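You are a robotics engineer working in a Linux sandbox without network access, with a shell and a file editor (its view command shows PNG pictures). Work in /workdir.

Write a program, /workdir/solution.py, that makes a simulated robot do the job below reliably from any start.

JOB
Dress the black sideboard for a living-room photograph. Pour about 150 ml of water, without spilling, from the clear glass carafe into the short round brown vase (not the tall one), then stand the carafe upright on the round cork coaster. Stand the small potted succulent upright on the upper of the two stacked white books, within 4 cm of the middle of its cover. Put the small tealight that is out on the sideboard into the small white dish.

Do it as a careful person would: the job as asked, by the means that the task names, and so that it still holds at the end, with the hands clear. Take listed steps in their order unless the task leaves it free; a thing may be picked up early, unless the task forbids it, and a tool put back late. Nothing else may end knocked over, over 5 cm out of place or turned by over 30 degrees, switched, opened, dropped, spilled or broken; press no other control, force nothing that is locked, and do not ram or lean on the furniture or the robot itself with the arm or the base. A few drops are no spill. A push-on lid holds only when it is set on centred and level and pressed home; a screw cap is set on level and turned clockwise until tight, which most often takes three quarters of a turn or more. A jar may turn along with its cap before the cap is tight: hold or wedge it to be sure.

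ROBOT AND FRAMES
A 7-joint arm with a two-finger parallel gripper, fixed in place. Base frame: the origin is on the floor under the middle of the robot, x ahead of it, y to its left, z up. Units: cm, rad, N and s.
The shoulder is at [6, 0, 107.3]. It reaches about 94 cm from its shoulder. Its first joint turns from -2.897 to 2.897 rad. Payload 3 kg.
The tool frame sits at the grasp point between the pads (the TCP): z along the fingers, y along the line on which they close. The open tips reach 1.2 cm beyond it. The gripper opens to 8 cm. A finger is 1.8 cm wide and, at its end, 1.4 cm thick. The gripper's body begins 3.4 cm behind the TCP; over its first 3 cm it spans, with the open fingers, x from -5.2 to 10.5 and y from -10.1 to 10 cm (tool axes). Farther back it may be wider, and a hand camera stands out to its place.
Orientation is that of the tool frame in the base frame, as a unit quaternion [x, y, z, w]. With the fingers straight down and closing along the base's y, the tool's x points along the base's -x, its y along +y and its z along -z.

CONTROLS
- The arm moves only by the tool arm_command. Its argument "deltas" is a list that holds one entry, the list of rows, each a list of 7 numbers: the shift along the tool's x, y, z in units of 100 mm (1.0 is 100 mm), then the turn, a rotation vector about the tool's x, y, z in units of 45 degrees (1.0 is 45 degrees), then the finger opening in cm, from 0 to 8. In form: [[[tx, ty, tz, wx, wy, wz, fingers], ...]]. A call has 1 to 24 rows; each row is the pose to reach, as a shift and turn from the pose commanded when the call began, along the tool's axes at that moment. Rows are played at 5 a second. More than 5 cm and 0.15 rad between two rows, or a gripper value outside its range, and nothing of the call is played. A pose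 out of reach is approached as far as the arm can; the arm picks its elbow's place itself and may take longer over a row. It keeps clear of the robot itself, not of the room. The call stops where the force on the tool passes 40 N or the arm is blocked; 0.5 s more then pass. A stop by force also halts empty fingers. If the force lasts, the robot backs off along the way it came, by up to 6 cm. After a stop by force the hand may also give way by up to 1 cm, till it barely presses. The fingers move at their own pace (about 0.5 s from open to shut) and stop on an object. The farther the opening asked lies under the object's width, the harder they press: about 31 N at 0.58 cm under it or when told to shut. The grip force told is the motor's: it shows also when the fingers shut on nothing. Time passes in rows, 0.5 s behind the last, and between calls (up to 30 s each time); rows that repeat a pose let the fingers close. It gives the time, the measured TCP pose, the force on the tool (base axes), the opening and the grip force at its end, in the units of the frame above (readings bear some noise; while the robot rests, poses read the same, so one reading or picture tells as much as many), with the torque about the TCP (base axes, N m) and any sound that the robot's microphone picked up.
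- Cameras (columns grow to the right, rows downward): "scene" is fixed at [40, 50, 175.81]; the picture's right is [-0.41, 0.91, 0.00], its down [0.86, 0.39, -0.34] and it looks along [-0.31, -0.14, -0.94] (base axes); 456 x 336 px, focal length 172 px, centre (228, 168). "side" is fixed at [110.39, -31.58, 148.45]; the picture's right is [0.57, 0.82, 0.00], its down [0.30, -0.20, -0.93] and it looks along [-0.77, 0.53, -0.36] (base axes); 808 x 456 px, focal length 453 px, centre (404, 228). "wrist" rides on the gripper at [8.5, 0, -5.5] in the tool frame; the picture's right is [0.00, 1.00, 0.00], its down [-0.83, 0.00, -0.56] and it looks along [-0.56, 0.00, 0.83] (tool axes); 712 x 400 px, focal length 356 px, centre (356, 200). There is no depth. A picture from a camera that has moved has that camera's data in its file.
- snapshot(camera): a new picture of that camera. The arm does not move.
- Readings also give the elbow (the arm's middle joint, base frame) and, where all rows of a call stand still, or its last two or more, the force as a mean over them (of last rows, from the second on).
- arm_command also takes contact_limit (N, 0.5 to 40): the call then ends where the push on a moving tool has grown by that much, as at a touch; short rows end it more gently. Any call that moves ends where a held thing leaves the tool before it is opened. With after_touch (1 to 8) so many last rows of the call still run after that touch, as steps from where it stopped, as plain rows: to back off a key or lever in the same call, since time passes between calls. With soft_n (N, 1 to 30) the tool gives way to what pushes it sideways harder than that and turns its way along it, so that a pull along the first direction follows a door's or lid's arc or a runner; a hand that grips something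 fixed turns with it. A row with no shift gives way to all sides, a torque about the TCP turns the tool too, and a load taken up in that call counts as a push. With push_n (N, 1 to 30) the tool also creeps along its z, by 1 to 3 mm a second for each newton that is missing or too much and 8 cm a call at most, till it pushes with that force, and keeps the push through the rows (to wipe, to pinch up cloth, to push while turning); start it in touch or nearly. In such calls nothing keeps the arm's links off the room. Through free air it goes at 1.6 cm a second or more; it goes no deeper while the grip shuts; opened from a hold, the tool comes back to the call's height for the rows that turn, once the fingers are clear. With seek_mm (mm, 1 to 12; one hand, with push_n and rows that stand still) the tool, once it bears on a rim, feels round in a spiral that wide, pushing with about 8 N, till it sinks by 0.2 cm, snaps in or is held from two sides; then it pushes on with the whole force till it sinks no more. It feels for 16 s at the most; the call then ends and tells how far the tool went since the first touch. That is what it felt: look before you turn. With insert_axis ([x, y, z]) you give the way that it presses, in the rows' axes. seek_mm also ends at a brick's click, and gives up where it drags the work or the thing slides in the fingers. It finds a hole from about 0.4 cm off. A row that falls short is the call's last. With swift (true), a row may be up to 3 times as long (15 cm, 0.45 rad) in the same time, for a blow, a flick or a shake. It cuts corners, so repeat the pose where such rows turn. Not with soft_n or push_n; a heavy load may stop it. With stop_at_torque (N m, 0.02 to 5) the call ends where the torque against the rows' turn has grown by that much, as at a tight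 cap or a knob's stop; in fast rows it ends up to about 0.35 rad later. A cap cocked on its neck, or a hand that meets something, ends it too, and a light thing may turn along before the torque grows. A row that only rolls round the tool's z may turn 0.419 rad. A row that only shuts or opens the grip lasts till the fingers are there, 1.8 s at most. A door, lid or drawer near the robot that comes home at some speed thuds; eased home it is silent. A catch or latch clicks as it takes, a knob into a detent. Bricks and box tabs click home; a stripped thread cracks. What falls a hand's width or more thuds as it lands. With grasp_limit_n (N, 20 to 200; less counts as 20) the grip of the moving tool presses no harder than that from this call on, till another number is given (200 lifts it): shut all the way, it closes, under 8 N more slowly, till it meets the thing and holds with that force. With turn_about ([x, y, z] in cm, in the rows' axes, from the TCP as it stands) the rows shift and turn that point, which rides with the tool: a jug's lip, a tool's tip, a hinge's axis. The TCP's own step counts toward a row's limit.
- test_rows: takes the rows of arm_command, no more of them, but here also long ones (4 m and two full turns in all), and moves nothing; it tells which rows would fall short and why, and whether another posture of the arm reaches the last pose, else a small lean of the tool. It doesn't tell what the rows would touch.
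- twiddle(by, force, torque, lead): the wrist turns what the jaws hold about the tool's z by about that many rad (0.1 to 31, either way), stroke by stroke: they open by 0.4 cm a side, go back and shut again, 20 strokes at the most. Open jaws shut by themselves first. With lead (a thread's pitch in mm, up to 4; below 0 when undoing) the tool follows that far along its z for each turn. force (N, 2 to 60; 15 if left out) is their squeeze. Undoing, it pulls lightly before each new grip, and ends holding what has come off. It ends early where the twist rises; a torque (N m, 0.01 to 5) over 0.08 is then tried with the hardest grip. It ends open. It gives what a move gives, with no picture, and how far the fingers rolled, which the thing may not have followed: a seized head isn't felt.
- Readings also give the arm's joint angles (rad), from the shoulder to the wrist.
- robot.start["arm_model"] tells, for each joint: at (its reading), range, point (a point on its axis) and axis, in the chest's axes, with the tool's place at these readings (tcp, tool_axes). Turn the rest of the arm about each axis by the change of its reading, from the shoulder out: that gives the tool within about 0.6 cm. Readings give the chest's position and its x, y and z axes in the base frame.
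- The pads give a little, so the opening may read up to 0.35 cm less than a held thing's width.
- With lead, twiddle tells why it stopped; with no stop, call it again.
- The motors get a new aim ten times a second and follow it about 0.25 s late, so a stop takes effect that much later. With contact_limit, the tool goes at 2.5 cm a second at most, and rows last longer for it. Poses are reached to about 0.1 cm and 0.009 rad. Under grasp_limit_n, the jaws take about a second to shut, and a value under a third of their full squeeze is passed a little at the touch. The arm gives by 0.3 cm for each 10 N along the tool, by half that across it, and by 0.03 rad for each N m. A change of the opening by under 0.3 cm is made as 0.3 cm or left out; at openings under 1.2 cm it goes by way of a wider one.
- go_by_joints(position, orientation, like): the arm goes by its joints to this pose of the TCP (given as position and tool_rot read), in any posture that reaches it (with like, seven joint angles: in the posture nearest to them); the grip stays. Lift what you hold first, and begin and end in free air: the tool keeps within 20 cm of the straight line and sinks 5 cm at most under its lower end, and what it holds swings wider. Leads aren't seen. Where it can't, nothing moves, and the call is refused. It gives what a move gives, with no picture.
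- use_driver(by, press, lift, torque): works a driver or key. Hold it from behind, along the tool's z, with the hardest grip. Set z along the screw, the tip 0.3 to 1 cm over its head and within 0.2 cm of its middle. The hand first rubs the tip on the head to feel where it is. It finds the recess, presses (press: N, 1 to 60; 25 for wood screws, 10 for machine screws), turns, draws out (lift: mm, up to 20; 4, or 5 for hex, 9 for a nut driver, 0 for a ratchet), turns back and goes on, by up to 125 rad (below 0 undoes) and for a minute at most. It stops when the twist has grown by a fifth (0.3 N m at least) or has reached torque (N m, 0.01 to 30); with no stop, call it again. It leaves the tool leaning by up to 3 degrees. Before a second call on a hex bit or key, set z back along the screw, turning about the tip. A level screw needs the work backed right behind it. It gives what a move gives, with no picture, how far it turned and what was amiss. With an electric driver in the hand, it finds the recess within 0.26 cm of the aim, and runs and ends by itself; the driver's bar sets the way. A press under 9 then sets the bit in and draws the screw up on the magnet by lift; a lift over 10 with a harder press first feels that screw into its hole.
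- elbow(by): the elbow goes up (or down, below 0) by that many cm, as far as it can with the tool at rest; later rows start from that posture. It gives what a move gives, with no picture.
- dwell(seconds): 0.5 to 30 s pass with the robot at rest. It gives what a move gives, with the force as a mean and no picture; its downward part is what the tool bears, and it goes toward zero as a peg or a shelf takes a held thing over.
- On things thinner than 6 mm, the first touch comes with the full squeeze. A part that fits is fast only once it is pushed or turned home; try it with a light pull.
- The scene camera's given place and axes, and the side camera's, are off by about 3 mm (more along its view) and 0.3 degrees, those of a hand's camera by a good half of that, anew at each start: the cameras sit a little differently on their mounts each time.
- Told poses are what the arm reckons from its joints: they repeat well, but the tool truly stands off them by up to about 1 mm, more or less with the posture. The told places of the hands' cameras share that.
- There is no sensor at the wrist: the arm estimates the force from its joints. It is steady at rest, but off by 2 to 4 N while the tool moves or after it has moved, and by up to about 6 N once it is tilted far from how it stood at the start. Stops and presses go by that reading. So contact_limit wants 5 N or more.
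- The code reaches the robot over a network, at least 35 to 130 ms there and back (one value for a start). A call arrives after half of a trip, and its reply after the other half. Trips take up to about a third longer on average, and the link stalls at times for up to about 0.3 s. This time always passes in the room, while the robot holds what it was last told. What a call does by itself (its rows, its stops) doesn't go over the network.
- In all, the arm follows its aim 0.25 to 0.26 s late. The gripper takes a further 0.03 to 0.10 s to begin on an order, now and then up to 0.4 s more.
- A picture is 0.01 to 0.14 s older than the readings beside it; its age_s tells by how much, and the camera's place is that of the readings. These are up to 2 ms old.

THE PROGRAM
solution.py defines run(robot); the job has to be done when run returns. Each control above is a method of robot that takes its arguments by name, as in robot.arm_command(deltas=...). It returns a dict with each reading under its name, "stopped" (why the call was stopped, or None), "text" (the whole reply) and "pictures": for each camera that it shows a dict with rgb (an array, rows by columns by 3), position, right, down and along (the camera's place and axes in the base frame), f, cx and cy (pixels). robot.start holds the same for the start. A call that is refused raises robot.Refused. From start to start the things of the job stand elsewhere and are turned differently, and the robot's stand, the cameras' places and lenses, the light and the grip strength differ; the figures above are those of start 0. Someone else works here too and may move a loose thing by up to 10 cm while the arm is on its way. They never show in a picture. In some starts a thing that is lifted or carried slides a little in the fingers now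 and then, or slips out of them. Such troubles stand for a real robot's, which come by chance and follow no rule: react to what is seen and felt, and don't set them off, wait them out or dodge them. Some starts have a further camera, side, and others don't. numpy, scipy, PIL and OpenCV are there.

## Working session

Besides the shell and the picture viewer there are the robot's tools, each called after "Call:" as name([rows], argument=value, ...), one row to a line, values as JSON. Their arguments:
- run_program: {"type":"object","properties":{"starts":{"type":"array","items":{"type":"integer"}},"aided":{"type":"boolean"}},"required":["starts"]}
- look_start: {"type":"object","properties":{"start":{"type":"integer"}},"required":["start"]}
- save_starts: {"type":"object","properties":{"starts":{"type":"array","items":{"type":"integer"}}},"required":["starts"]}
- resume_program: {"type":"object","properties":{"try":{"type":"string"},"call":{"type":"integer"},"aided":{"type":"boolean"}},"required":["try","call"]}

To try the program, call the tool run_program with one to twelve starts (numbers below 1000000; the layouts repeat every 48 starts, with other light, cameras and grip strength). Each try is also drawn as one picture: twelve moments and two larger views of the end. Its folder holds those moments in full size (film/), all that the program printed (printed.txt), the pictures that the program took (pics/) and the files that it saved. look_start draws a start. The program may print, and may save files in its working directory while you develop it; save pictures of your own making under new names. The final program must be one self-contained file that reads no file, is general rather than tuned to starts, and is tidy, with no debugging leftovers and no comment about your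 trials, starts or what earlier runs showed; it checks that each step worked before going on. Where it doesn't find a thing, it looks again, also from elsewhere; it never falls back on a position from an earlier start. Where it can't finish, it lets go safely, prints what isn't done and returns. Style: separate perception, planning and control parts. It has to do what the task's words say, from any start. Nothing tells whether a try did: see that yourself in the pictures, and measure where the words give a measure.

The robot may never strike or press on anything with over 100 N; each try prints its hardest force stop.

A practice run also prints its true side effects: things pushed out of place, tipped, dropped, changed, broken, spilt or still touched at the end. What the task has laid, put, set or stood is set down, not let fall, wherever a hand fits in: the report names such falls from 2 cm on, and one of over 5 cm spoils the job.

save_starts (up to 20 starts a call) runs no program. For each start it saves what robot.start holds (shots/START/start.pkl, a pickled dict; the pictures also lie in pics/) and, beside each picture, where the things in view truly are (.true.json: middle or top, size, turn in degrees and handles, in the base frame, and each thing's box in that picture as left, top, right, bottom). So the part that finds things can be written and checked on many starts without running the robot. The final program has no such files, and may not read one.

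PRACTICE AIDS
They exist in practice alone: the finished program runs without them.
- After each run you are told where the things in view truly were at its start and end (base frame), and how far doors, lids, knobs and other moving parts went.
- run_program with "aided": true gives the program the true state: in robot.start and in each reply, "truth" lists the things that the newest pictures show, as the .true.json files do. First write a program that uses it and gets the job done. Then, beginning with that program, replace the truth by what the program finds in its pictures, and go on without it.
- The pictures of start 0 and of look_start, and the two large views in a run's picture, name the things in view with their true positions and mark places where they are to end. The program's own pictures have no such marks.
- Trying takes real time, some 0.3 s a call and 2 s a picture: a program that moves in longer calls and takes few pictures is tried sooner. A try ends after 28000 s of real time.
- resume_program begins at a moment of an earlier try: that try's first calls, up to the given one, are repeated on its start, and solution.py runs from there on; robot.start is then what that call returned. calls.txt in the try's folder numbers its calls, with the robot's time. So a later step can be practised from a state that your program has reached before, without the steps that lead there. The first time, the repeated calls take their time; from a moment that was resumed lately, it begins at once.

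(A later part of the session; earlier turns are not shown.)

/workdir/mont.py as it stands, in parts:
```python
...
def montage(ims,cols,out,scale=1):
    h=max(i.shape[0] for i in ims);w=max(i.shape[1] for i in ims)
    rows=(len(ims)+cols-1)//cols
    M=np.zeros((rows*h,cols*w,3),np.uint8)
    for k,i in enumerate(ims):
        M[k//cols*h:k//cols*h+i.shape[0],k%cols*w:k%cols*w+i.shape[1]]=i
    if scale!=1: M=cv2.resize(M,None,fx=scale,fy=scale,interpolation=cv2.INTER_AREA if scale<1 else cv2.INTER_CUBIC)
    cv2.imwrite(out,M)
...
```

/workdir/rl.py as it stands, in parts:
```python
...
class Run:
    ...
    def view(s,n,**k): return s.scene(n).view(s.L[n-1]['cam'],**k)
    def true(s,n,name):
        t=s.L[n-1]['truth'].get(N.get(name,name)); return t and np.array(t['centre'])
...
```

Call:
run_program(starts=[50,51,52,53,54,55,56,57], aided=true)

```text
start 50: the program ran to its end; ended at 311 s after 207 calls; force stops 0; side effects: none; picture: runs/011_start50/film.png
truly, at the start (base frame, cm): carafe middle [37.6, 35.1, 110.8], turned 165.0 degrees; round vase middle [14.9, 82.5, 106.7], turned 147.0 degrees; coaster middle [53.8, 53.5, 98.5], turned -96.0 degrees; succulent middle [52.7, 26.2, 103.4], turned -164.0 degrees; travel guide middle [29.4, 64.7, 102.7], turned -41.0 degrees; tealight middle [79.3, 15.3, 99.0], turned -162.0 degrees; trinket dish middle [65.5, 45.0, 99.4], turned -141.0 degrees
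truly, at the end (base frame, cm): carafe middle [53.4, 53.9, 111.4], turned -157.0 degrees; round vase middle [14.9, 82.5, 106.7], turned 147.0 degrees; coaster middle [53.8, 53.5, 98.5], turned -96.0 degrees; succulent middle [29.2, 64.8, 109.4], turned -122.0 degrees; travel guide middle [29.4, 64.7, 102.7], turned -41.0 degrees; tealight middle [65.0, 44.8, 99.8], turned -122.0 degrees; trinket dish middle [65.2, 44.7, 99.4], turned -141.0 degrees; radio middle [87.6, 19.7, 107.8], turned -45.0 degrees; radio volume knob middle [87.7, 12.4, 103.8], turned to 0.0 degrees (shut 0.0, open 270.0); radio tuning knob middle [91.0, 9.1, 103.8], turned to 0.0 degrees (shut 0.0, open 270.0)
truly, parts that move: travel guide cover turns from 0 (shut) to 178 (open) degrees: -0 at the start, -0 to -0 on the way, -0 at the end; gardening book cover turns from 0 (shut) to 178 (open) degrees: -0 at the start, -0 to -0 on the way, -0 at the end; top drawer slides from 0 (shut) to 300 (open) mm: 0 at the start, 0 to 0 on the way, 0 at the end; radio volume knob turns from 0 (shut) to 270 (open) degrees: 0 at the start, 0 to 0 on the way, 0 at the end; radio tuning knob turns from 0 (shut) to 270 (open) degrees: 0 at the start, 0 to 0 on the way, 0 at the end
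                                                                                                                                                                                                                                                                                                                                                                                                                                                                                                                                                                                                                                                                                                                                                                                                                                                                                                                                                                                                                                                                                                                                                                                                                                                                                                                                                                                                                                                                                                                                                                                                                                                                                                                                                                                                                                                                                                                                                                                                                                                                                                                                                                                                                                                          28s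 ! take: the robot refused a move: it found no way there; nothing moved; 47s took w7.08; 97s saw car q0.57 e0.1; 117s took w7.7; 140s saw suc q0.44 e0.6; 159s took w3.68; 188s TRUE trinket dish [65.5, 45.0, 99.4]->[65.2, 44.7, 99.4]; 188s saw tea NONE; 274s ! take: the tealight moved; 310s ! take: the tealight moved END 310s

start 51: the program ran to its end; ended at 219 s after 138 calls; force stops 0; side effects: tealight is still touched; picture: runs/011_start51/film.png
truly, at the start (base frame, cm): carafe middle [30.8, 46.4, 110.8], turned 55.0 degrees; round vase middle [3.1, 79.8, 106.7], turned -35.0 degrees; coaster middle [53.0, 53.1, 98.5], turned 2.0 degrees; succulent middle [41.9, 27.2, 103.4], turned -153.0 degrees; travel guide middle [19.9, 64.7, 102.7], turned -41.0 degrees; tealight middle [63.6, 4.4, 99.0], turned -121.0 degrees; trinket dish middle [67.3, 40.1, 99.4], turned -101.0 degrees
truly, at the end (base frame, cm): carafe middle [52.0, 53.7, 111.4], turned 38.0 degrees; round vase middle [3.1, 79.8, 106.7], turned -35.0 degrees; coaster middle [53.0, 53.0, 98.5], turned 2.0 degrees; succulent middle [19.6, 64.6, 109.4], turned -82.0 degrees; travel guide middle [19.9, 64.7, 102.7], turned -41.0 degrees; tealight middle [66.0, 40.2, 103.8], turned -159.0 degrees; trinket dish middle [67.3, 40.1, 99.4], turned -101.0 degrees; radio middle [78.1, 19.7, 107.8], turned -45.0 degrees; radio volume knob middle [78.2, 12.4, 103.8], turned to 0.0 degrees (shut 0.0, open 270.0); radio tuning knob middle [81.5, 9.1, 103.8], turned to 0.0 degrees (shut 0.0, open 270.0)
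truly, parts that move: radio volume knob turns from 0 (shut) to 270 (open) degrees: 0 at the start, 0 to 0 on the way, 0 at the end; radio tuning knob turns from 0 (shut) to 270 (open) degrees: 0 at the start, 0 to 0 on the way, 0 at the end; travel guide cover turns from 0 (shut) to 178 (open) degrees: -0 at the start, -0 to -0 on the way, -0 at the end; gardening book cover turns from 0 (shut) to 178 (open) degrees: -0 at the start, -0 to -0 on the way, -0 at the end; top drawer slides from 0 (shut) to 300 (open) mm: 0 at the start, 0 to 0 on the way, 0 at the end
                                                                                                                                                                                                                                                                                                                                                                                                                                                                                                                                                                                                                                                                                                                                                                                                                                                                                                                                                                                                                                                                                                                                                                                                                                                                                                                                                                                                                                                                                                                                                                                                                                                                                                                                                                                                                                                                                                  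                                                                                                                                                                                                                                                                                                                                                                                                                   43s took w6.96; 95s saw car q0.52 e0.1; 112s took w6.96; 130s saw car q0.54 e0.3; 149s took w7.72; 173s saw suc q0.61 e0.4; 193s TRUE tealight [63.6, 4.4, 99.0]->[63.9, 14.1, 99.0]; 193s ! take: the tealight moved; 213s took w3.68; 219s ! carry: the radio moved END 219s

start 52: the program ran to its end; ended at 176 s after 110 calls; force stops 0; side effects: none; picture: runs/011_start52/film.png
truly, at the start (base frame, cm): carafe middle [35.8, 28.8, 110.8], turned -133.0 degrees; round vase middle [24.1, 78.4, 106.7], turned 47.0 degrees; coaster middle [51.2, 43.7, 98.5], turned -23.0 degrees; succulent middle [51.2, 18.2, 103.4], turned 57.0 degrees; travel guide middle [26.9, 50.7, 102.7], turned -41.0 degrees; tealight middle [72.5, 2.0, 99.0], turned -153.0 degrees; trinket dish middle [64.6, 8.5, 99.4], turned -129.0 degrees
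truly, at the end (base frame, cm): carafe middle [50.7, 44.2, 111.4], turned -124.0 degrees; round vase middle [24.1, 78.4, 106.7], turned 47.0 degrees; coaster middle [51.1, 43.6, 98.5], turned -22.0 degrees; succulent middle [26.4, 50.8, 109.4], turned 74.0 degrees; travel guide middle [26.9, 50.7, 102.7], turned -41.0 degrees; tealight middle [63.8, 8.8, 99.8], turned -146.0 degrees; trinket dish middle [64.1, 8.4, 99.4], turned -130.0 degrees; radio volume knob middle [85.1, -1.6, 103.8], turned to 0.0 degrees (shut 0.0, open 270.0); radio middle [85.1, 5.7, 107.8], turned -45.0 degrees; radio tuning knob middle [88.4, -4.9, 103.8], turned to 0.0 degrees (shut 0.0, open 270.0)
truly, parts that move: travel guide cover turns from 0 (shut) to 178 (open) degrees: -0 at the start, -0 to -0 on the way, -0 at the end; gardening book cover turns from 0 (shut) to 178 (open) degrees: -0 at the start, -0 to -0 on the way, -0 at the end; radio volume knob turns from 0 (shut) to 270 (open) degrees: 0 at the start, 0 to 0 on the way, 0 at the end; radio tuning knob turns from 0 (shut) to 270 (open) degrees: 0 at the start, 0 to 0 on the way, 0 at the end
                                                                                                                                                                                                                                                                                                                                                                                                                                                                                                                                                                                                                                                                                                                                                                                                                                                                                                                                                                                                                                                                                                                                                                                                                                                                                  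                                                                                                                                                                                                                                                                                                                                                                                                                                                                                                                                                                                                                                                                                                                                                                                                                                                                                                                                                                                                                                                                                                                  39s took w7.08; 89s saw car q0.59 e0.0; 107s took w7.74; 128s saw suc q0.41 e0.9; 154s took w3.7; 176s TRUE trinket dish [64.6, 8.5, 99.4]->[64.1, 8.4, 99.4]; 176s saw tea q0.55 e0.5 END 176s

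start 53: the program ran to its end; ended at 187 s after 119 calls; force stops 0; side effects: none; picture: runs/011_start53/film.png
truly, at the start (base frame, cm): carafe middle [39.0, 48.9, 110.8], turned -148.0 degrees; round vase middle [7.1, 82.4, 106.7], turned -57.0 degrees; coaster middle [41.6, 29.5, 98.5], turned -48.0 degrees; succulent middle [60.1, 27.9, 103.4], turned -44.0 degrees; travel guide middle [17.2, 60.4, 102.7], turned -41.0 degrees; tealight middle [62.6, 6.9, 99.0], turned -48.0 degrees; trinket dish middle [55.9, 43.3, 99.4], turned -176.0 degrees
truly, at the end (base frame, cm): carafe middle [41.6, 29.4, 111.4], turned -162.0 degrees; round vase middle [7.1, 82.4, 106.7], turned -57.0 degrees; coaster middle [41.6, 29.4, 98.5], turned -48.0 degrees; succulent middle [16.7, 61.2, 109.4], turned -6.0 degrees; travel guide middle [17.2, 60.4, 102.7], turned -41.0 degrees; tealight middle [55.5, 43.3, 99.8], turned -71.0 degrees; trinket dish middle [55.9, 43.3, 99.4], turned -176.0 degrees; travel guide cover middle [17.4, 60.7, 104.0], turned to -0.0 degrees (shut 0.0, open 178.0); radio middle [75.4, 15.4, 107.8], turned -45.0 degrees; gardening book cover middle [17.4, 60.7, 101.0], turned to -0.0 degrees (shut 0.0, open 178.0); gardening book middle [17.1, 60.4, 99.7], turned -45.0 degrees
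truly, parts that move: travel guide cover turns from 0 (shut) to 178 (open) degrees: -0 at the start, -0 to -0 on the way, -0 at the end; gardening book cover turns from 0 (shut) to 178 (open) degrees: -0 at the start, -0 to -0 on the way, -0 at the end; top drawer slides from 0 (shut) to 300 (open) mm: 0 at the start, 0 to 0 on the way, 0 at the end; radio volume knob turns from 0 (shut) to 270 (open) degrees: 0 at the start, 0 to 0 on the way, 0 at the end; radio tuning knob turns from 0 (shut) to 270 (open) degrees: 0 at the start, 0 to 0 on the way, 0 at the end
                                                                                                                                                                                                                                                                                                                                                                                                                                                                                                                                                                                                                                                                                                                                                                                                                                                                                                                                                                                                                                                                                                                                                                                                                                                                                                                                                                                                                                                                                                                                                                                                                                                                                                                                                                                                                                                                                                  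                                                                                                                                                                                                                                                                                                                                                                                                                                                                                                                                                              40s took w7.07; 89s saw car q0.72 e0.3; 115s took w7.72; 142s saw suc q0.50 e0.4; 161s took w3.71; 187s saw tea q0.64 e0.1 END 187s

start 54: the program ran to its end; ended at 190 s after 120 calls; force stops 0; side effects: none; picture: runs/011_start54/film.png
truly, at the start (base frame, cm): carafe middle [45.3, 3.2, 110.8], turned -102.0 degrees; round vase middle [53.8, 59.4, 106.7], turned -104.0 degrees; coaster middle [63.6, 10.2, 98.5], turned 94.0 degrees; succulent middle [45.7, -11.1, 103.4], turned -21.0 degrees; travel guide middle [58.7, 35.0, 102.7], turned -86.0 degrees; tealight middle [53.6, -25.0, 99.0], turned -149.0 degrees; trinket dish middle [71.8, -4.9, 99.4], turned 118.0 degrees
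truly, at the end (base frame, cm): carafe middle [64.1, 9.9, 111.4], turned -180.0 degrees; round vase middle [53.8, 59.4, 106.7], turned -104.0 degrees; coaster middle [63.5, 10.3, 98.5], turned 94.0 degrees; succulent middle [58.7, 34.9, 109.4], turned -10.0 degrees; travel guide middle [58.7, 35.0, 102.7], turned -86.0 degrees; tealight middle [71.3, -5.0, 99.8], turned 174.0 degrees; trinket dish middle [71.6, -5.1, 99.4], turned 118.0 degrees; radio middle [68.0, -38.0, 107.8], turned -90.0 degrees; radio volume knob middle [62.9, -43.2, 103.8], turned to 0.0 degrees (shut 0.0, open 270.0); radio tuning knob middle [62.9, -47.9, 103.8], turned to 0.0 degrees (shut 0.0, open 270.0)
truly, parts that move: radio volume knob turns from 0 (shut) to 270 (open) degrees: 0 at the start, 0 to 0 on the way, 0 at the end; radio tuning knob turns from 0 (shut) to 270 (open) degrees: 0 at the start, 0 to 0 on the way, 0 at the end; travel guide cover turns from 0 (shut) to 178 (open) degrees: -0 at the start, -0 to -0 on the way, -0 at the end; gardening book cover turns from 0 (shut) to 178 (open) degrees: -0 at the start, -0 to -0 on the way, -0 at the end; top drawer slides from 0 (shut) to 300 (open) mm: 0 at the start, 0 to 0 on the way, 0 at the end
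                                                                                                                                                                                                                                                                                                                                                                                                                                                                                                                                                                                                                                                                                                                                                                                                                                                                                                                                                                                                                                                                                                                                                                                                                                                                                                                                                                                                                                                                                                                                                                                                                                                                                                                                                                                                                                                                                                                                                                                                                                                                                                                                                                                                                                                                                               39s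 took w6.96; 89s saw car q0.63 e0.1; 101s TRUE succulent [45.7, -11.1, 103.4]->[55.4, -12.5, 103.4]; 101s ! take: the succulent moved; 117s took w7.73; 141s saw suc q0.46 e0.2; 165s took w3.67; 190s TRUE trinket dish [71.8, -4.9, 99.4]->[71.6, -5.1, 99.4]; 190s saw tea q0.67 e0.2 END 190s

start 55: the program ran to its end; ended at 176 s after 108 calls; force stops 0; side effects: none; picture: runs/011_start55/film.png
truly, at the start (base frame, cm): carafe middle [34.6, 32.6, 110.8], turned 151.0 degrees; round vase middle [13.7, 76.1, 106.7], turned -43.0 degrees; coaster middle [47.9, 44.1, 98.5], turned 61.0 degrees; succulent middle [46.5, 19.2, 103.4], turned 81.0 degrees; travel guide middle [23.2, 54.4, 102.7], turned -41.0 degrees; tealight middle [67.0, 1.8, 99.0], turned 132.0 degrees; trinket dish middle [60.1, 28.8, 99.4], turned -162.0 degrees
truly, at the end (base frame, cm): carafe middle [48.0, 43.8, 111.4], turned -175.0 degrees; round vase middle [13.7, 76.1, 106.7], turned -43.0 degrees; coaster middle [47.9, 44.1, 98.5], turned 61.0 degrees; succulent middle [23.2, 54.8, 109.4], turned 98.0 degrees; travel guide middle [23.2, 54.4, 102.7], turned -41.0 degrees; tealight middle [60.5, 28.8, 99.8], turned 157.0 degrees; trinket dish middle [60.2, 28.8, 99.4], turned -162.0 degrees; radio middle [81.4, 9.4, 107.8], turned -45.0 degrees; radio volume knob middle [81.4, 2.1, 103.8], turned to 0.0 degrees (shut 0.0, open 270.0)
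truly, parts that move: travel guide cover turns from 0 (shut) to 178 (open) degrees: -0 at the start, -0 to -0 on the way, -0 at the end; gardening book cover turns from 0 (shut) to 178 (open) degrees: -0 at the start, -0 to -0 on the way, -0 at the end; top drawer slides from 0 (shut) to 300 (open) mm: 0 at the start, 0 to 0 on the way, 0 at the end; radio volume knob turns from 0 (shut) to 270 (open) degrees: 0 at the start, 0 to 0 on the way, 0 at the end; radio tuning knob turns from 0 (shut) to 270 (open) degrees: 0 at the start, 0 to 0 on the way, 0 at the end
                                                                                                                                                                                                                                                                                                                                                                                                                                                                                                                                                                                                                                                                                                                                                                                                                                                                                                                                                                                                                                                                                                                                                                                                                                                                                                                                                                                                                                                                                                                                                                                                                                                                                                                                                                                                                                                                                                  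                                                                                                                                                                                                                                                                                                                                                                                                                                                                                                                                                              43s took w6.94; 94s saw car q0.62 e0.3; 113s took w7.72; 134s saw suc q0.49 e0.2; 155s took w3.69; 176s saw tea q0.63 e0.3 END 176s

start 56: the program ran to its end; ended at 204 s after 129 calls; force stops 0; side effects: none; picture: runs/011_start56/film.png
truly, at the start (base frame, cm): carafe middle [30.9, 39.1, 110.8], turned 58.0 degrees; round vase middle [9.8, 91.1, 106.7], turned -145.0 degrees; coaster middle [45.7, 55.1, 98.5], turned -17.0 degrees; succulent middle [46.7, 35.1, 103.4], turned -24.0 degrees; travel guide middle [17.9, 67.4, 102.7], turned -41.0 degrees; tealight middle [44.6, 18.9, 99.0], turned -109.0 degrees; trinket dish middle [56.1, 25.5, 99.4], turned 135.0 degrees
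truly, at the end (base frame, cm): carafe middle [45.7, 55.4, 111.4], turned 96.0 degrees; round vase middle [9.8, 91.1, 106.7], turned -145.0 degrees; coaster middle [45.7, 55.1, 98.5], turned -17.0 degrees; succulent middle [17.6, 67.3, 109.4], turned 45.0 degrees; travel guide middle [17.9, 67.4, 102.7], turned -41.0 degrees; tealight middle [55.6, 25.6, 99.8], turned -174.0 degrees; trinket dish middle [56.1, 25.5, 99.4], turned 135.0 degrees; radio middle [76.2, 22.4, 107.8], turned -45.0 degrees; radio volume knob middle [76.2, 15.1, 103.8], turned to 0.0 degrees (shut 0.0, open 270.0); radio tuning knob middle [79.5, 11.8, 103.8], turned to 0.0 degrees (shut 0.0, open 270.0)
truly, parts that move: travel guide cover turns from 0 (shut) to 178 (open) degrees: -0 at the start, -0 to -0 on the way, -0 at the end; gardening book cover turns from 0 (shut) to 178 (open) degrees: -0 at the start, -0 to -0 on the way, -0 at the end; top drawer slides from 0 (shut) to 300 (open) mm: 0 at the start, 0 to 0 on the way, 0 at the end; radio volume knob turns from 0 (shut) to 270 (open) degrees: 0 at the start, 0 to 0 on the way, 0 at the end; radio tuning knob turns from 0 (shut) to 270 (open) degrees: 0 at the start, 0 to 0 on the way, 0 at the end
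                                                                                                                                                                                                                                                                                                                                                                                                                                                                                                                                                                                                                                                                                                                                                                                                                                                                                                                                                                                                                                                                                                                                                                                                                                                                                                                                                                                                                                                                                                                                                                                                                                                                                                                                                                                                                                                                                                                                                                                                                                                                                                                                                                                                                                                                                                         38s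 took w6.95; 89s saw car q0.54 e0.4; 101s ! take: the radio moved; 116s took w7.73; 140s saw suc q0.53 e0.6; 150s ! take: the radio moved; 162s TRUE tealight [44.6, 18.9, 99.0]->[38.3, 20.8, 99.0]; 162s ! take: the tealight moved; 183s took w3.7; 204s saw tea q0.55 e0.0 END 204s

start 57: the program ran to its end; ended at 196 s after 125 calls; force stops 0; side effects: none; picture: runs/011_start57/film.png
truly, at the start (base frame, cm): carafe middle [47.0, 30.1, 110.8], turned -135.0 degrees; round vase middle [14.7, 81.2, 106.7], turned 139.0 degrees; coaster middle [55.3, 43.3, 98.5], turned 12.0 degrees; succulent middle [57.4, 20.1, 103.4], turned -166.0 degrees; travel guide middle [20.1, 50.4, 102.7], turned -41.0 degrees; tealight middle [65.3, 7.1, 99.0], turned 139.0 degrees; trinket dish middle [69.7, 28.2, 99.4], turned 25.0 degrees; travel guide cover middle [20.4, 50.6, 104.0], turned to -0.0 degrees (shut 0.0, open 178.0)
truly, at the end (base frame, cm): carafe middle [56.0, 43.3, 111.4], turned -104.0 degrees; round vase middle [14.7, 81.2, 106.7], turned 139.0 degrees; coaster middle [55.3, 43.3, 98.5], turned 12.0 degrees; succulent middle [20.1, 50.6, 109.4], turned -128.0 degrees; travel guide middle [20.1, 50.4, 102.7], turned -41.0 degrees; tealight middle [69.3, 28.3, 99.8], turned 100.0 degrees; trinket dish middle [69.4, 28.3, 99.4], turned 24.0 degrees; radio middle [78.3, 5.4, 107.8], turned -45.0 degrees
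truly, parts that move: travel guide cover turns from 0 (shut) to 178 (open) degrees: -0 at the start, -0 to -0 on the way, -0 at the end; gardening book cover turns from 0 (shut) to 178 (open) degrees: -0 at the start, -0 to -0 on the way, -0 at the end; top drawer slides from 0 (shut) to 300 (open) mm: 0 at the start, 0 to 0 on the way, 0 at the end; radio volume knob turns from 0 (shut) to 270 (open) degrees: 0 at the start, 0 to 0 on the way, 0 at the end; radio tuning knob turns from 0 (shut) to 270 (open) degrees: 0 at the start, 0 to 0 on the way, 0 at the end
                                                                                                                                                                                                                                                                                                                                                                                                                                                                                                                                                                                                                                                                                                                                                                                                                                                                                                                                                                                                                                                                                                                                                                                                                                                                                                                                                                                                                                                                                                                                                                                                                                                                                                                                                                                                                                                                                                  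                                                                                                                                                                                                                                                                                                                                                                                               38s took w6.99; 90s saw car q0.52 e0.3; 106s TRUE succulent [57.4, 20.1, 103.4]->[52.9, 24.9, 103.4]; 106s ! take: the succulent moved; 124s took w7.71; 145s saw suc q0.51 e0.1; 166s took w3.69; 195s TRUE trinket dish [69.7, 28.2, 99.4]->[69.4, 28.3, 99.4]; 195s saw tea q0.57 e0.2 END 195s
```

```bash
cd /workdir; f(){ grep -v '^$' runs/$1/printed.txt | cut -c1-170; }; f 011_start50 | sed -n '18,30p'; f 011_start50 | grep -E "seen|Setback|pic.*wrist" | tail -22; echo; f 011_start51 | grep -E "seen|Setback|grip|Not" ; echo;  f 011_start56 | grep -B3 -E "seen radio"
```

```text
  seen dish [65.19 45.07 98.2 ] 0 q0.86 err [-0.31  0.07]
  seen coaster [53.51 53.57 98.2 ] 0 q0.79 err [-0.29  0.07]
  seen tealight [79.2  15.62 98.2 ] 0 q0.86 err [-0.1   0.32]
9s > take
   t 24.4 [ 30.97  15.55 144.63] F [0.0, 0.0, 3.5] w 8.0 0.1 q [ 1.24  0.15 -0.76  0.95 -0.17  3.03 -0.46] 
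   t 27.5 [ 33.81  20.51 142.39] F [-1.2, -0.3, 3.9] w 8.0 0.1 q [ 0.4   0.24  0.68  1.09 -0.97  3.03 -0.6 ] 
28s ! take: the robot refused a move: it found no way there; nothing moved
Setback: the robot refused a move: it found no way there; nothing moved.
28s > recover
28s > take
   t 34.8 [ 21.52  44.46 121.19] F [-1.3, 2.4, 2.7] w 8.0 0.1 q [ 1.33  0.11  0.38  1.98 -1.24  2.16 -0.94] 
   t 36.2 [ 21.55  44.45 121.21] F [-1.17, 2.57, 2.72] w 8.0 0.1 q [ 1.33  0.11  0.38  1.97 -1.24  2.16 -0.94] 
   pic 6 wrist
   pic 60 wrist
   pic 62 wrist
   pic 64 wrist
   pic 66 wrist
   pic 68 wrist
Setback: the tealight was not found.
   pic 70 wrist
   pic 72 wrist
   pic 74 wrist
   pic 76 wrist
   pic 78 wrist
  seen tealight [73.52 38.04 98.2 ] 0 q0.68 err [ 8.52 -6.76]
   pic 80 wrist
Setback: the tealight moved.
   pic 82 wrist
   pic 84 wrist
   pic 86 wrist
   pic 88 wrist
   pic 90 wrist
  seen tealight [73.52 38.04 98.2 ] 0 q0.68 err [ 8.52 -6.76]
   pic 92 wrist
Setback: the tealight moved.

  seen radio [77.67 19.69 98.2 ] -45 q0.83 err None
  seen books [19.56 64.5  98.2 ] -41 q0.69 err [-0.34 -0.2 ]
  seen succulent [41.47 26.93 98.2 ] 229 q0.67 err [-0.43 -0.27]
  seen vase [ 2.76 79.91 98.2 ] 0 q0.59 err [-0.34  0.11]
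  seen tall vase [-8.88 94.05 98.2 ] 0 q0.37 err None
  seen carafe [30.54 46.17 98.2 ] 0 q0.66 err [-0.26 -0.23]
  seen dish [66.73 39.91 98.2 ] 0 q0.87 err [-0.57 -0.19]
  seen coaster [52.45 52.8  98.2 ] 0 q0.81 err [-0.55 -0.3 ]
  seen tealight [63.43  4.37 98.2 ] 0 q0.87 err [-0.17 -0.03]
  seen carafe [30.81 46.22 98.2 ] 0 q0.63 err [ 0.01 -0.18]
  seen carafe [30.84 46.09 98.2 ] 0 q0.53 err [ 0.04 -0.31]
  seen carafe [30.84 46.12 98.2 ] 0 q0.48 err [ 0.04 -0.28]
56s > refit_grip
  grip [-0.44  0.02 20.05] [ 0.   -0.7   0.05]
  seen vase [ 3.06 79.76 98.2 ] 0 q0.44 err [-0.04 -0.04]
62s > refit_grip
  grip [-0.37 -0.09 20.  ] [-0.01 -0.18 -0.98]
78s > refit_grip
  grip [ 0.14 -0.03 20.1 ] [-0.05  4.93 -0.02]
  seen carafe [52.29 54.95 98.8 ] 0 q0.52 err [0.09 0.05]
  seen carafe [52.26 54.72 98.8 ] 0 q0.51 err [ 0.06 -0.18]
  seen carafe [52.23 54.61 98.8 ] 0 q0.40 err [ 0.03 -0.29]
  seen carafe [52.23 54.91 98.8 ] 0 q0.45 err [0.03 0.01]
115s > refit_grip
  grip [-0.21 -0.01 20.15] [0.   1.57 1.28]
  seen carafe [52.03 53.39 98.8 ] 89 q0.54 err [ 0.03 -0.31]
  seen succulent [41.68 27.23 98.2 ] 229 q0.55 err [-0.22  0.03]
  seen succulent [41.77 27.11 98.2 ] 229 q0.49 err [-0.13 -0.09]
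  seen succulent [41.87 27.08 98.2 ] 230 q0.50 err [-0.03 -0.12]
156s > refit_grip
  seen succulent [ 19.24  64.5  104.2 ] 301 q0.61 err [-0.36 -0.1 ]
  seen tealight [63.58  4.27 98.2 ] 0 q0.79 err [-0.02 -0.13]
  seen tealight [63.71  4.18 98.2 ] 0 q0.68 err [ 0.11 -0.22]
  seen tealight [64.18 14.15 98.2 ] 0 q0.68 err [0.28 0.05]
Setback: the tealight moved.
  seen tealight [63.8 14.  98.2] 0 q0.79 err [-0.1 -0.1]
  seen tealight [63.93 14.   98.2 ] 0 q0.68 err [ 0.03 -0.1 ]
  seen tealight [63.9 14.  98.2] 0 q0.60 err [-0.  -0.1]
  seen radio [69.37 24.99 98.2 ] -38 q0.53 err [-8.73  5.29]
Setback: the radio moved.
Setback: there is no free way for the tealight.
Setback: there is no free way for the tealight.
Not done: the tealight is not on the dish.

   pic 4 wrist
   t 8.7 [  5.93  30.01 148.19] F [0.1, 0.1, -0.8] w 8.0 0.0 q [ 1.58 -0.41 -0.    1.35 -0.    2.2   0.  ] 
   pic 5 wrist
  seen radio [75.82 22.64 98.2 ] -45 q0.80 err None
--
   pic 30 wrist
   pic 31 scene
  seen succulent [46.74 35.06 98.2 ] 358 q0.51 err [ 0.04 -0.04]
  seen radio [72.12 23.04 98.2 ] -38 q0.56 err [-4.08  0.64]
--
   pic 42 wrist
   pic 43 scene
  seen tealight [44.51 18.93 98.2 ] 0 q0.77 err [-0.09  0.03]
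  seen radio [74.42 22.24 98.2 ] -48 q0.63 err [-1.78 -0.16]
```

```bash
cd /workdir && export OMP_NUM_THREADS=1 OPENBLAS_NUM_THREADS=1; grep -A45 "62s > refit" runs/011_start51/printed.txt | cut -c1-150 | head -36; grep -B2 "seen radio .69" runs/011_start51/printed.txt; grep -B3 "saw tea" runs/011_start50/printed.txt | head -4|cut -c1-100; O=1 python3 rl.py 3 0.7 t50 56 78 80 t51 25 64 65 t56 30 31 43
```

```text
62s > refit_grip
   pic 17 wrist
  grip [-0.37 -0.09 20.  ] [-0.01 -0.18 -0.98]
   pic 18 wrist
   pic 19 scene
   t 64.4 [ 10.79  80.82 121.93] F [1.5, -0.6, -7.9] w 6.96 43.2 q [ 1.32  0.43  0.22  1.48  2.21  0.45 -0.46] 
   pic 20 wrist
   t 69.9 [ 14.47  62.48 129.02] F [-0.2, -0.7, -9.5] w 6.96 42.5 q [ 1.19 -0.18  0.17  2.11  2.12  0.65  0.92] 
70s > put
70s > carry
   t 70.9 [ 14.49  62.51 128.95] F [0.0, -0.7, -9.3] w 6.96 43.0 q [ 1.19 -0.18  0.17  2.11  2.12  0.65  0.93] 
   t 75.3 [ 52.56  52.21 128.26] F [-0.2, -0.8, -8.7] w 6.96 42.7 q [ 0.8   0.09 -0.12  1.84  1.85  0.94  1.1 ] 
   pic 21 wrist
   pic 22 scene
   t 78.1 [ 52.42  52.44 122.8 ] F [1.3, -1.8, -6.9] w 6.96 43.1 q [ 0.79  0.13 -0.11  1.91  1.93  0.98  0.98] 
   pic 23 wrist
   pic 24 scene
78s > refit_grip
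   pic 25 wrist
  grip [ 0.14 -0.03 20.1 ] [-0.05  4.93 -0.02]
   t 82.0 [ 52.49  53.02 120.37] F [-0.1, -0.1, -6.5] w 6.96 42.6 q [ 0.89  0.18 -0.22  1.94  2.07  1.08  0.89] 
   t 85.0 [ 52.49  52.97 119.04] F [0.6, -1.0, -2.5] w 6.96 42.9 q [ 0.88  0.2  -0.22  1.95  2.08  1.1   0.86] stopped in row 12: the force on the too
   t 86.1 [ 52.49  52.97 119.04] F [0.49, -1.23, -2.9] w 6.96 43.0 q [ 0.88  0.2  -0.22  1.95  2.08  1.1   0.86] 
86s > release
   t 87.8 [ 52.49  52.97 119.03] F [-0.09, -1.34, -0.05] w 8.0 0.1 q [ 0.88  0.2  -0.22  1.95  2.08  1.1   0.86] 
   t 91.2 [ 52.47  49.92 118.71] F [-1.2, -1.2, 0.3] w 8.0 0.1 q [ 0.85  0.15 -0.23  2.02  2.05  1.14  0.85] 
   t 93.1 [ 52.48  45.03 118.3 ] F [1.3, -1.9, 0.4] w 8.0 0.1 q [ 0.8   0.07 -0.26  2.13  2.    1.21  0.84] 
93s > inspect
93s > look_at
   t 94.9 [ 51.97  33.3  126.98] F [0.1, -0.7, 1.2] w 8.0 0.0 q [ 0.5  -0.23 -0.12  2.16  1.44  1.11  1.29] 
95s TRUE carafe [52.5, 52.8, 115.4]->[52.2, 54.9, 111.4]
   pic 26 wrist
   pic 27 scene
  seen carafe [52.29 54.95 98.8 ] 0 q0.52 err [0.09 0.05]
95s saw car q0.52 e0.1
95s > take
   pic 61 wrist
   pic 62 scene
  seen radio [69.37 24.99 98.2 ] -38 q0.53 err [-8.73  5.29]
188s TRUE trinket dish [65.5, 45.0, 99.4]->[65.2, 44.7, 99.4]
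   pic 48 wrist
   pic 49 scene
188s saw tea NONETraceback (most recent call last):
  File "/workdir/rl.py", line 37, in <module>
    n=int(a);v=r.view(n);im=draw(v,r.scene(n).standing if os.environ.get('O') else (),1 if v.on_wrist or v.f>300 else 400/336,bool(os.environ.get('O')))
               ~~~~~~^^^
  File "/workdir/rl.py", line 21, in view
    def view(s,n,**k): return s.scene(n).view(s.L[n-1]['cam'],**k)
                              ~~~~~~~^^^
  File "/workdir/rl.py", line 15, in scene
    e=s.L[n-1];a=Arm.__new__(Arm);a.kinematics=s.kin;a.pose,a.joints,a.width=e['pose'],e['q'],e['w'];a.grip=e['grip'] and Grip(*e['grip'])
      ~~~^^^^^
IndexError: list index out of range
```

View /workdir/v/a.jpg

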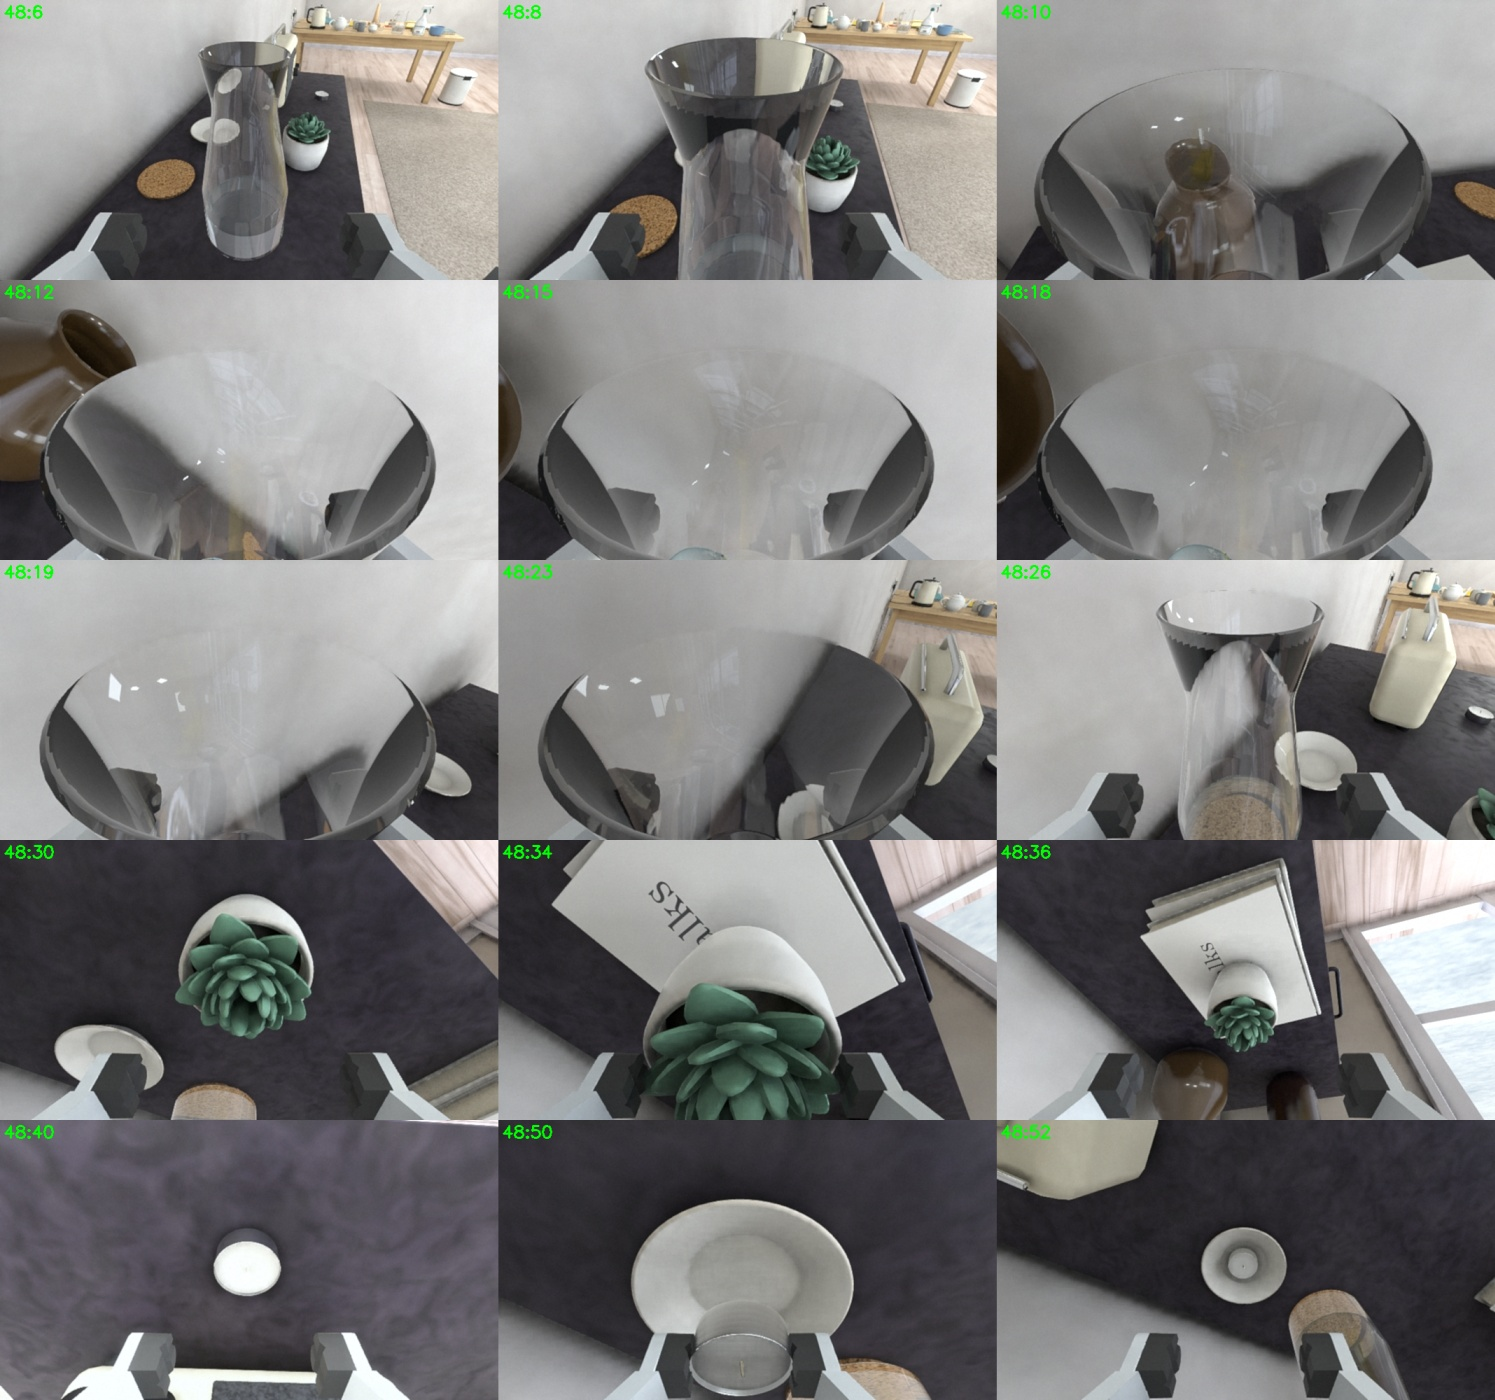

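```bash
cd /workdir && export OMP_NUM_THREADS=1 OPENBLAS_NUM_THREADS=1; rm v/a.jpg; O=1 python3 rl.py 3 0.7 t50 48 78 t51 25 61 62 t56 31
```

```text
(no output)
```

View /workdir/v/a.jpg

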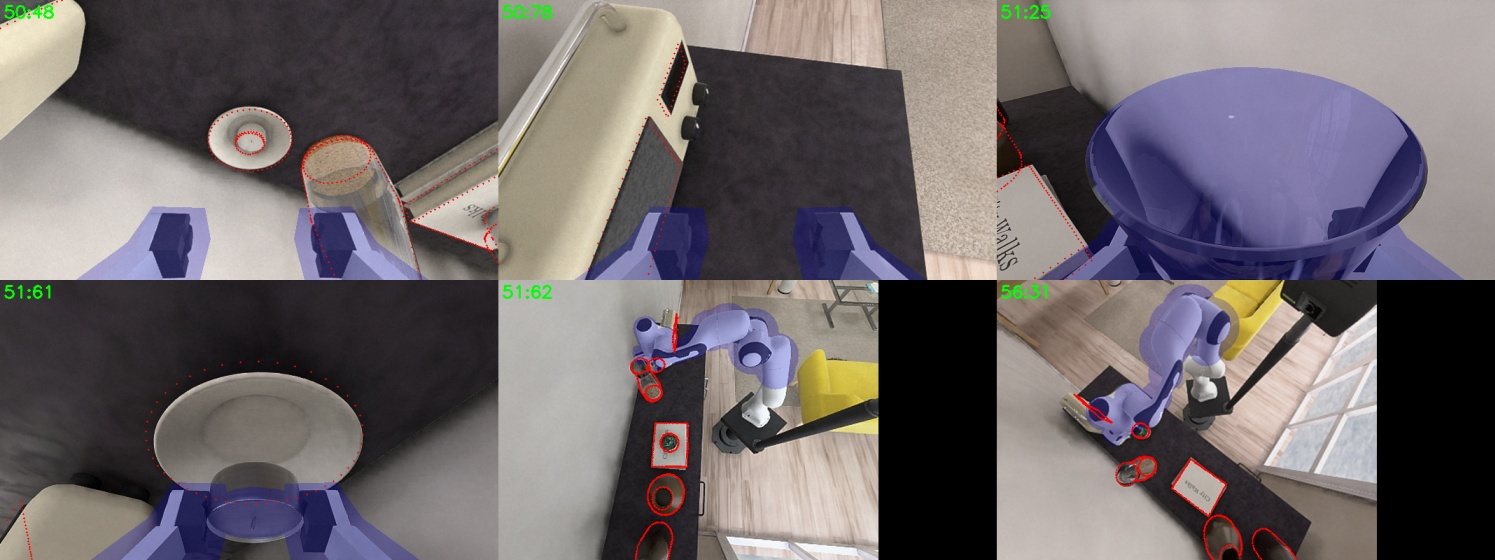

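```bash
cd /workdir && export OMP_NUM_THREADS=1 OPENBLAS_NUM_THREADS=1; cat > t11.py <<'E'
from rl import *
ims=[]
for s in ('t51','t54'):
    r=Run(s);acc=[]
    for n,e in enumerate(r.L,1):
        if e['cam']=='wrist' and e['grip'] and e['grip'][0]=='carafe' and e['t']<90:
            v=r.view(n);xx,xy,yy=v.gradient_products;g=np.sqrt(xx+yy);acc.append(g/(g+.15));last=v
    ims+=[np.ascontiguousarray(last.rgb[...,::-1]),cv2.cvtColor(np.uint8(np.percentile(acc,30,axis=0)*280),cv2.COLOR_GRAY2BGR)]
montage(ims,2,'v/a.jpg',1.1)
E
python3 t11.py; for s in runs/01[01]_*; do echo $s $(grep '^  grip' $s/printed.txt | sed 's/  grip//'); done
```

```text
runs/010_start48 [-0.17 -0.06 19.88] [ 0. 1.69 -0.76] [-0.25 -0.07 19.92] [ 0.03 -0.54 -1.63] [-0.31 0.01 19.9 ] [ 0.04 -0.71 -0.38]
runs/010_start49 [-0.27 0.01 20.04] [ 0. 1.07 -1.01] [-0.22 -0.04 20.05] [-0.01 1.28 0.32] [-0.32 0.02 19.98] [-0.01 -0.13 -0.72]
runs/011_start50 [-0.32 -0.14 19.84] [ 0. 0.19 -1.05] [-0.42 -0.12 19.82] [ 0.01 -0.29 -1.56] [-0.31 -0.07 19.93] [ 0.05 -3.01 0.06]
runs/011_start51 [-0.44 0.02 20.05] [ 0. -0.7 0.05] [-0.37 -0.09 20. ] [-0.01 -0.18 -0.98] [ 0.14 -0.03 20.1 ] [-0.05 4.93 -0.02] [-0.21 -0.01 20.15] [0. 1.57 1.28]
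runs/011_start52 [-0.23 -0.11 19.75] [ 0. 0.65 -0.88] [-0.16 -0.1 19.81] [-0.02 3.29 -0.17] [-0.35 -0.08 20.39] [ 0.05 4.87 -2.67]
runs/011_start53 [-0.58 0.24 23.18] [ 0. 2.52 -6.01] [-0.58 0.24 23.18] [ 0. 2.52 -6.01] [-0.02 0.1 22.99] [ 0.01 1.13 -3.3 ]
runs/011_start54 [-0.1 -0.04 20.04] [ 0. -1.36 -0.14] [-0.12 -0.09 19.99] [-0.01 -2.66 -1.19] [-0.12 -0.06 19.99] [-0.06 -1.63 -2.9 ]
runs/011_start55 [-0.85 0.01 20. ] [0. 0.89 0.33] [-0.7 -0.03 19.95] [ 0. 1.13 -0.1 ] [-0.75 -0.06 19.97] [ 0.01 0.25 -0.84]
runs/011_start56 [-0.2 -0.06 20.19] [ 0. 1.29 -3.82] [ 0.05 -0.11 20.09] [-0.04 1.06 0.17] [-0.1 -0.07 20.09] [-0.04 0.31 0.19]
runs/011_start57 [-0.47 -0.16 20.64] [ 0. -0.14 -0.71] [-0.23 -0.24 20.47] [-0.02 2.66 -3.54] [-0.25 -0.18 20.58] [-0. 2.74 -4.34]
```

View /workdir/v/a.jpg

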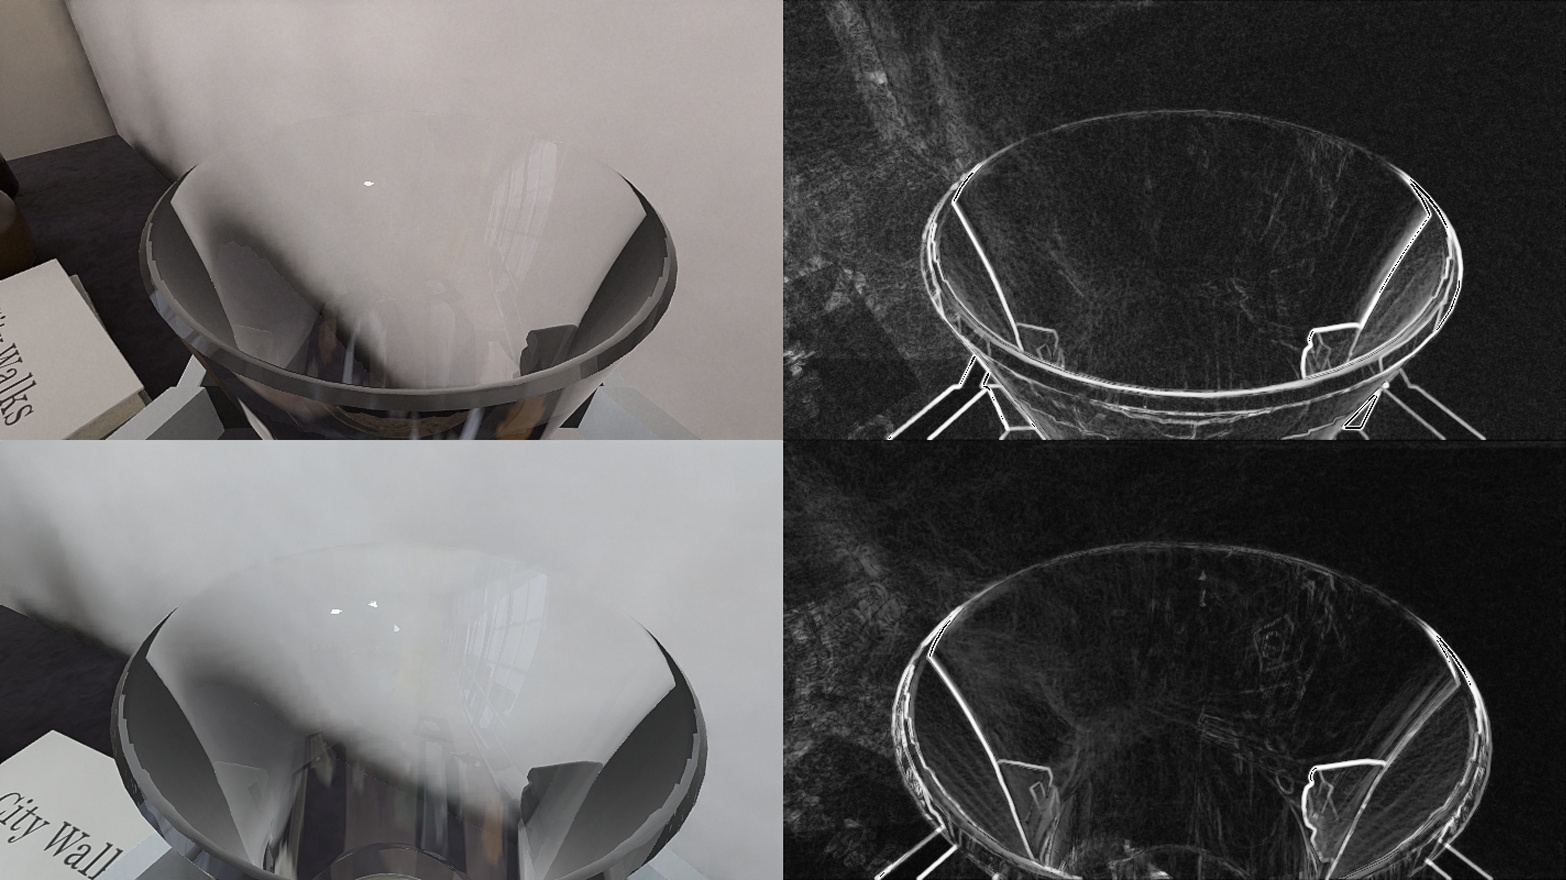

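```bash
cd /workdir && export OMP_NUM_THREADS=1 OPENBLAS_NUM_THREADS=1; cat > inhand.py <<'E'
from rl import *
np.set_printoptions(precision=1)
for d in sorted(sum([glob.glob(f'runs/{a}_*') for a in sys.argv[1:]],[])):
    r=Run(d);s=f'{r.start} f{r.w0["f"]:.0f} sh{r.shift.round(2)}';last=None;nm=None
    for n,e in enumerate(r.L,1):
        if e['cam']=='wrist' and e['grip']:
            c=(r.true(n,e['grip'][0])-e['pose'][0])@e['pose'][1]
            if nm!=e['grip'][0]: s+=f" | {e['grip'][0][:3]}"
            if nm!=e['grip'][0] or np.linalg.norm(c-last)>.22: s+=f" {n}:{c}w{e['w']}";last=c
            nm=e['grip'][0]
    print(s)
E
python3 inhand.py 010 011; python3 -c "
from rl import *
r=Run('t53');print(r.L[20]['truth']['carafe'])"; O=1 python3 rl.py 3 0.6 t53 14 15 18
```

```text
48 f356 sh[ 0.2 -0.2  0.2] | car 10:[-7.4  0.   0.2]w7.07 | suc 32:[-0.3  0.1  2.9]w7.73 | tea 48:[-0.   0.   0.9]w3.7
49 f356 sh[-0.1  0.2 -0.5] | car 10:[-7.4  0.1  0.5]w7.08 | suc 30:[ 0.1 -0.   2.8]w7.71 | tea 40:[ 0.3 -0.1  1. ]w3.7
50 f356 sh[-0.1 -0.2  0.2] | car 12:[-7.3 -0.   0.3]w7.08 21:[-7.3 -0.2  0.7]w7.1 | suc 34:[-0.  -0.   2.9]w7.7 | tea 44:[-0.1 -0.   1.1]w3.68
51 f356 sh[-0.2 -0.  -0.2] | car 12:[-7.4 -0.1  0.5]w6.96 | suc 45:[-0.1  0.   2.8]w7.72 | tea 61:[0.  0.  1.1]w3.68
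52 f356 sh[-0.  -0.5  0.6] | car 12:[-7.4 -0.1  0.1]w7.08 21:[-7.9 -0.7 -0.3]w7.28 | suc 34:[-0.2  0.   2.8]w7.72 | tea 44:[-0.6 -0.   1.3]w3.7
53 f356 sh[ 0.1  0.  -0.2] | car 12:[-11.   -0.    1.2]w7.99 14:[-11.   -0.4   1.2]w7.97 17:[-10.6  -1.6   1.2]w7.96 21:[-10.4  -1.7   0.8]w7.94 23:[-10.9  -0.7   0.6]w7.97 | suc 34:[0.  0.  2.8]w7.72 36:[0.  0.4 3.3]w7.67 | tea 48:[0.1 0.  2. ]w3.67
54 f356 sh[-0.2  0.  -0. ] | car 12:[-7.5 -0.   0.3]w6.96 17:[-7.4 -0.2  0.6]w6.96 | suc 38:[-0.1 -0.   2.8]w7.73 | tea 50:[ 0.2 -0.   1. ]w3.67
55 f356 sh[-0.1  0.2 -0.2] | car 12:[-7.3  0.1  0.7]w6.92 | suc 34:[0.1 0.1 2.9]w7.72 | tea 44:[ 0.3 -0.1  1.1]w3.69
56 f356 sh[-0.1  0.  -0.5] | car 12:[-7.3 -0.1  0.1]w6.95 21:[-7.3 -0.2  0.3]w6.95 | suc 38:[-0.  -0.   2.9]w7.73 | tea 56:[ 0.2 -0.   1.1]w3.7
57 f356 sh[ 0.  -0.1 -0. ] | car 12:[-8.   0.1  0.4]w7.14 14:[-8.1 -0.1  0.5]w7.14 17:[-8.1 -0.5  0.4]w7.14 21:[-8.  -0.7  0.4]w7.14 | suc 40:[-0.1 -0.   2.9]w7.71 | tea 50:[ 0.  -0.   1.2]w3.69
{'name': 'carafe', 'centre': [42.2, 30.3, 121.0], 'size': [11.0, 11.0, 25.2], 'yaw': -163.0, 'tilt': 3, 'foot_top_z': [108.1, 133.9]}
```

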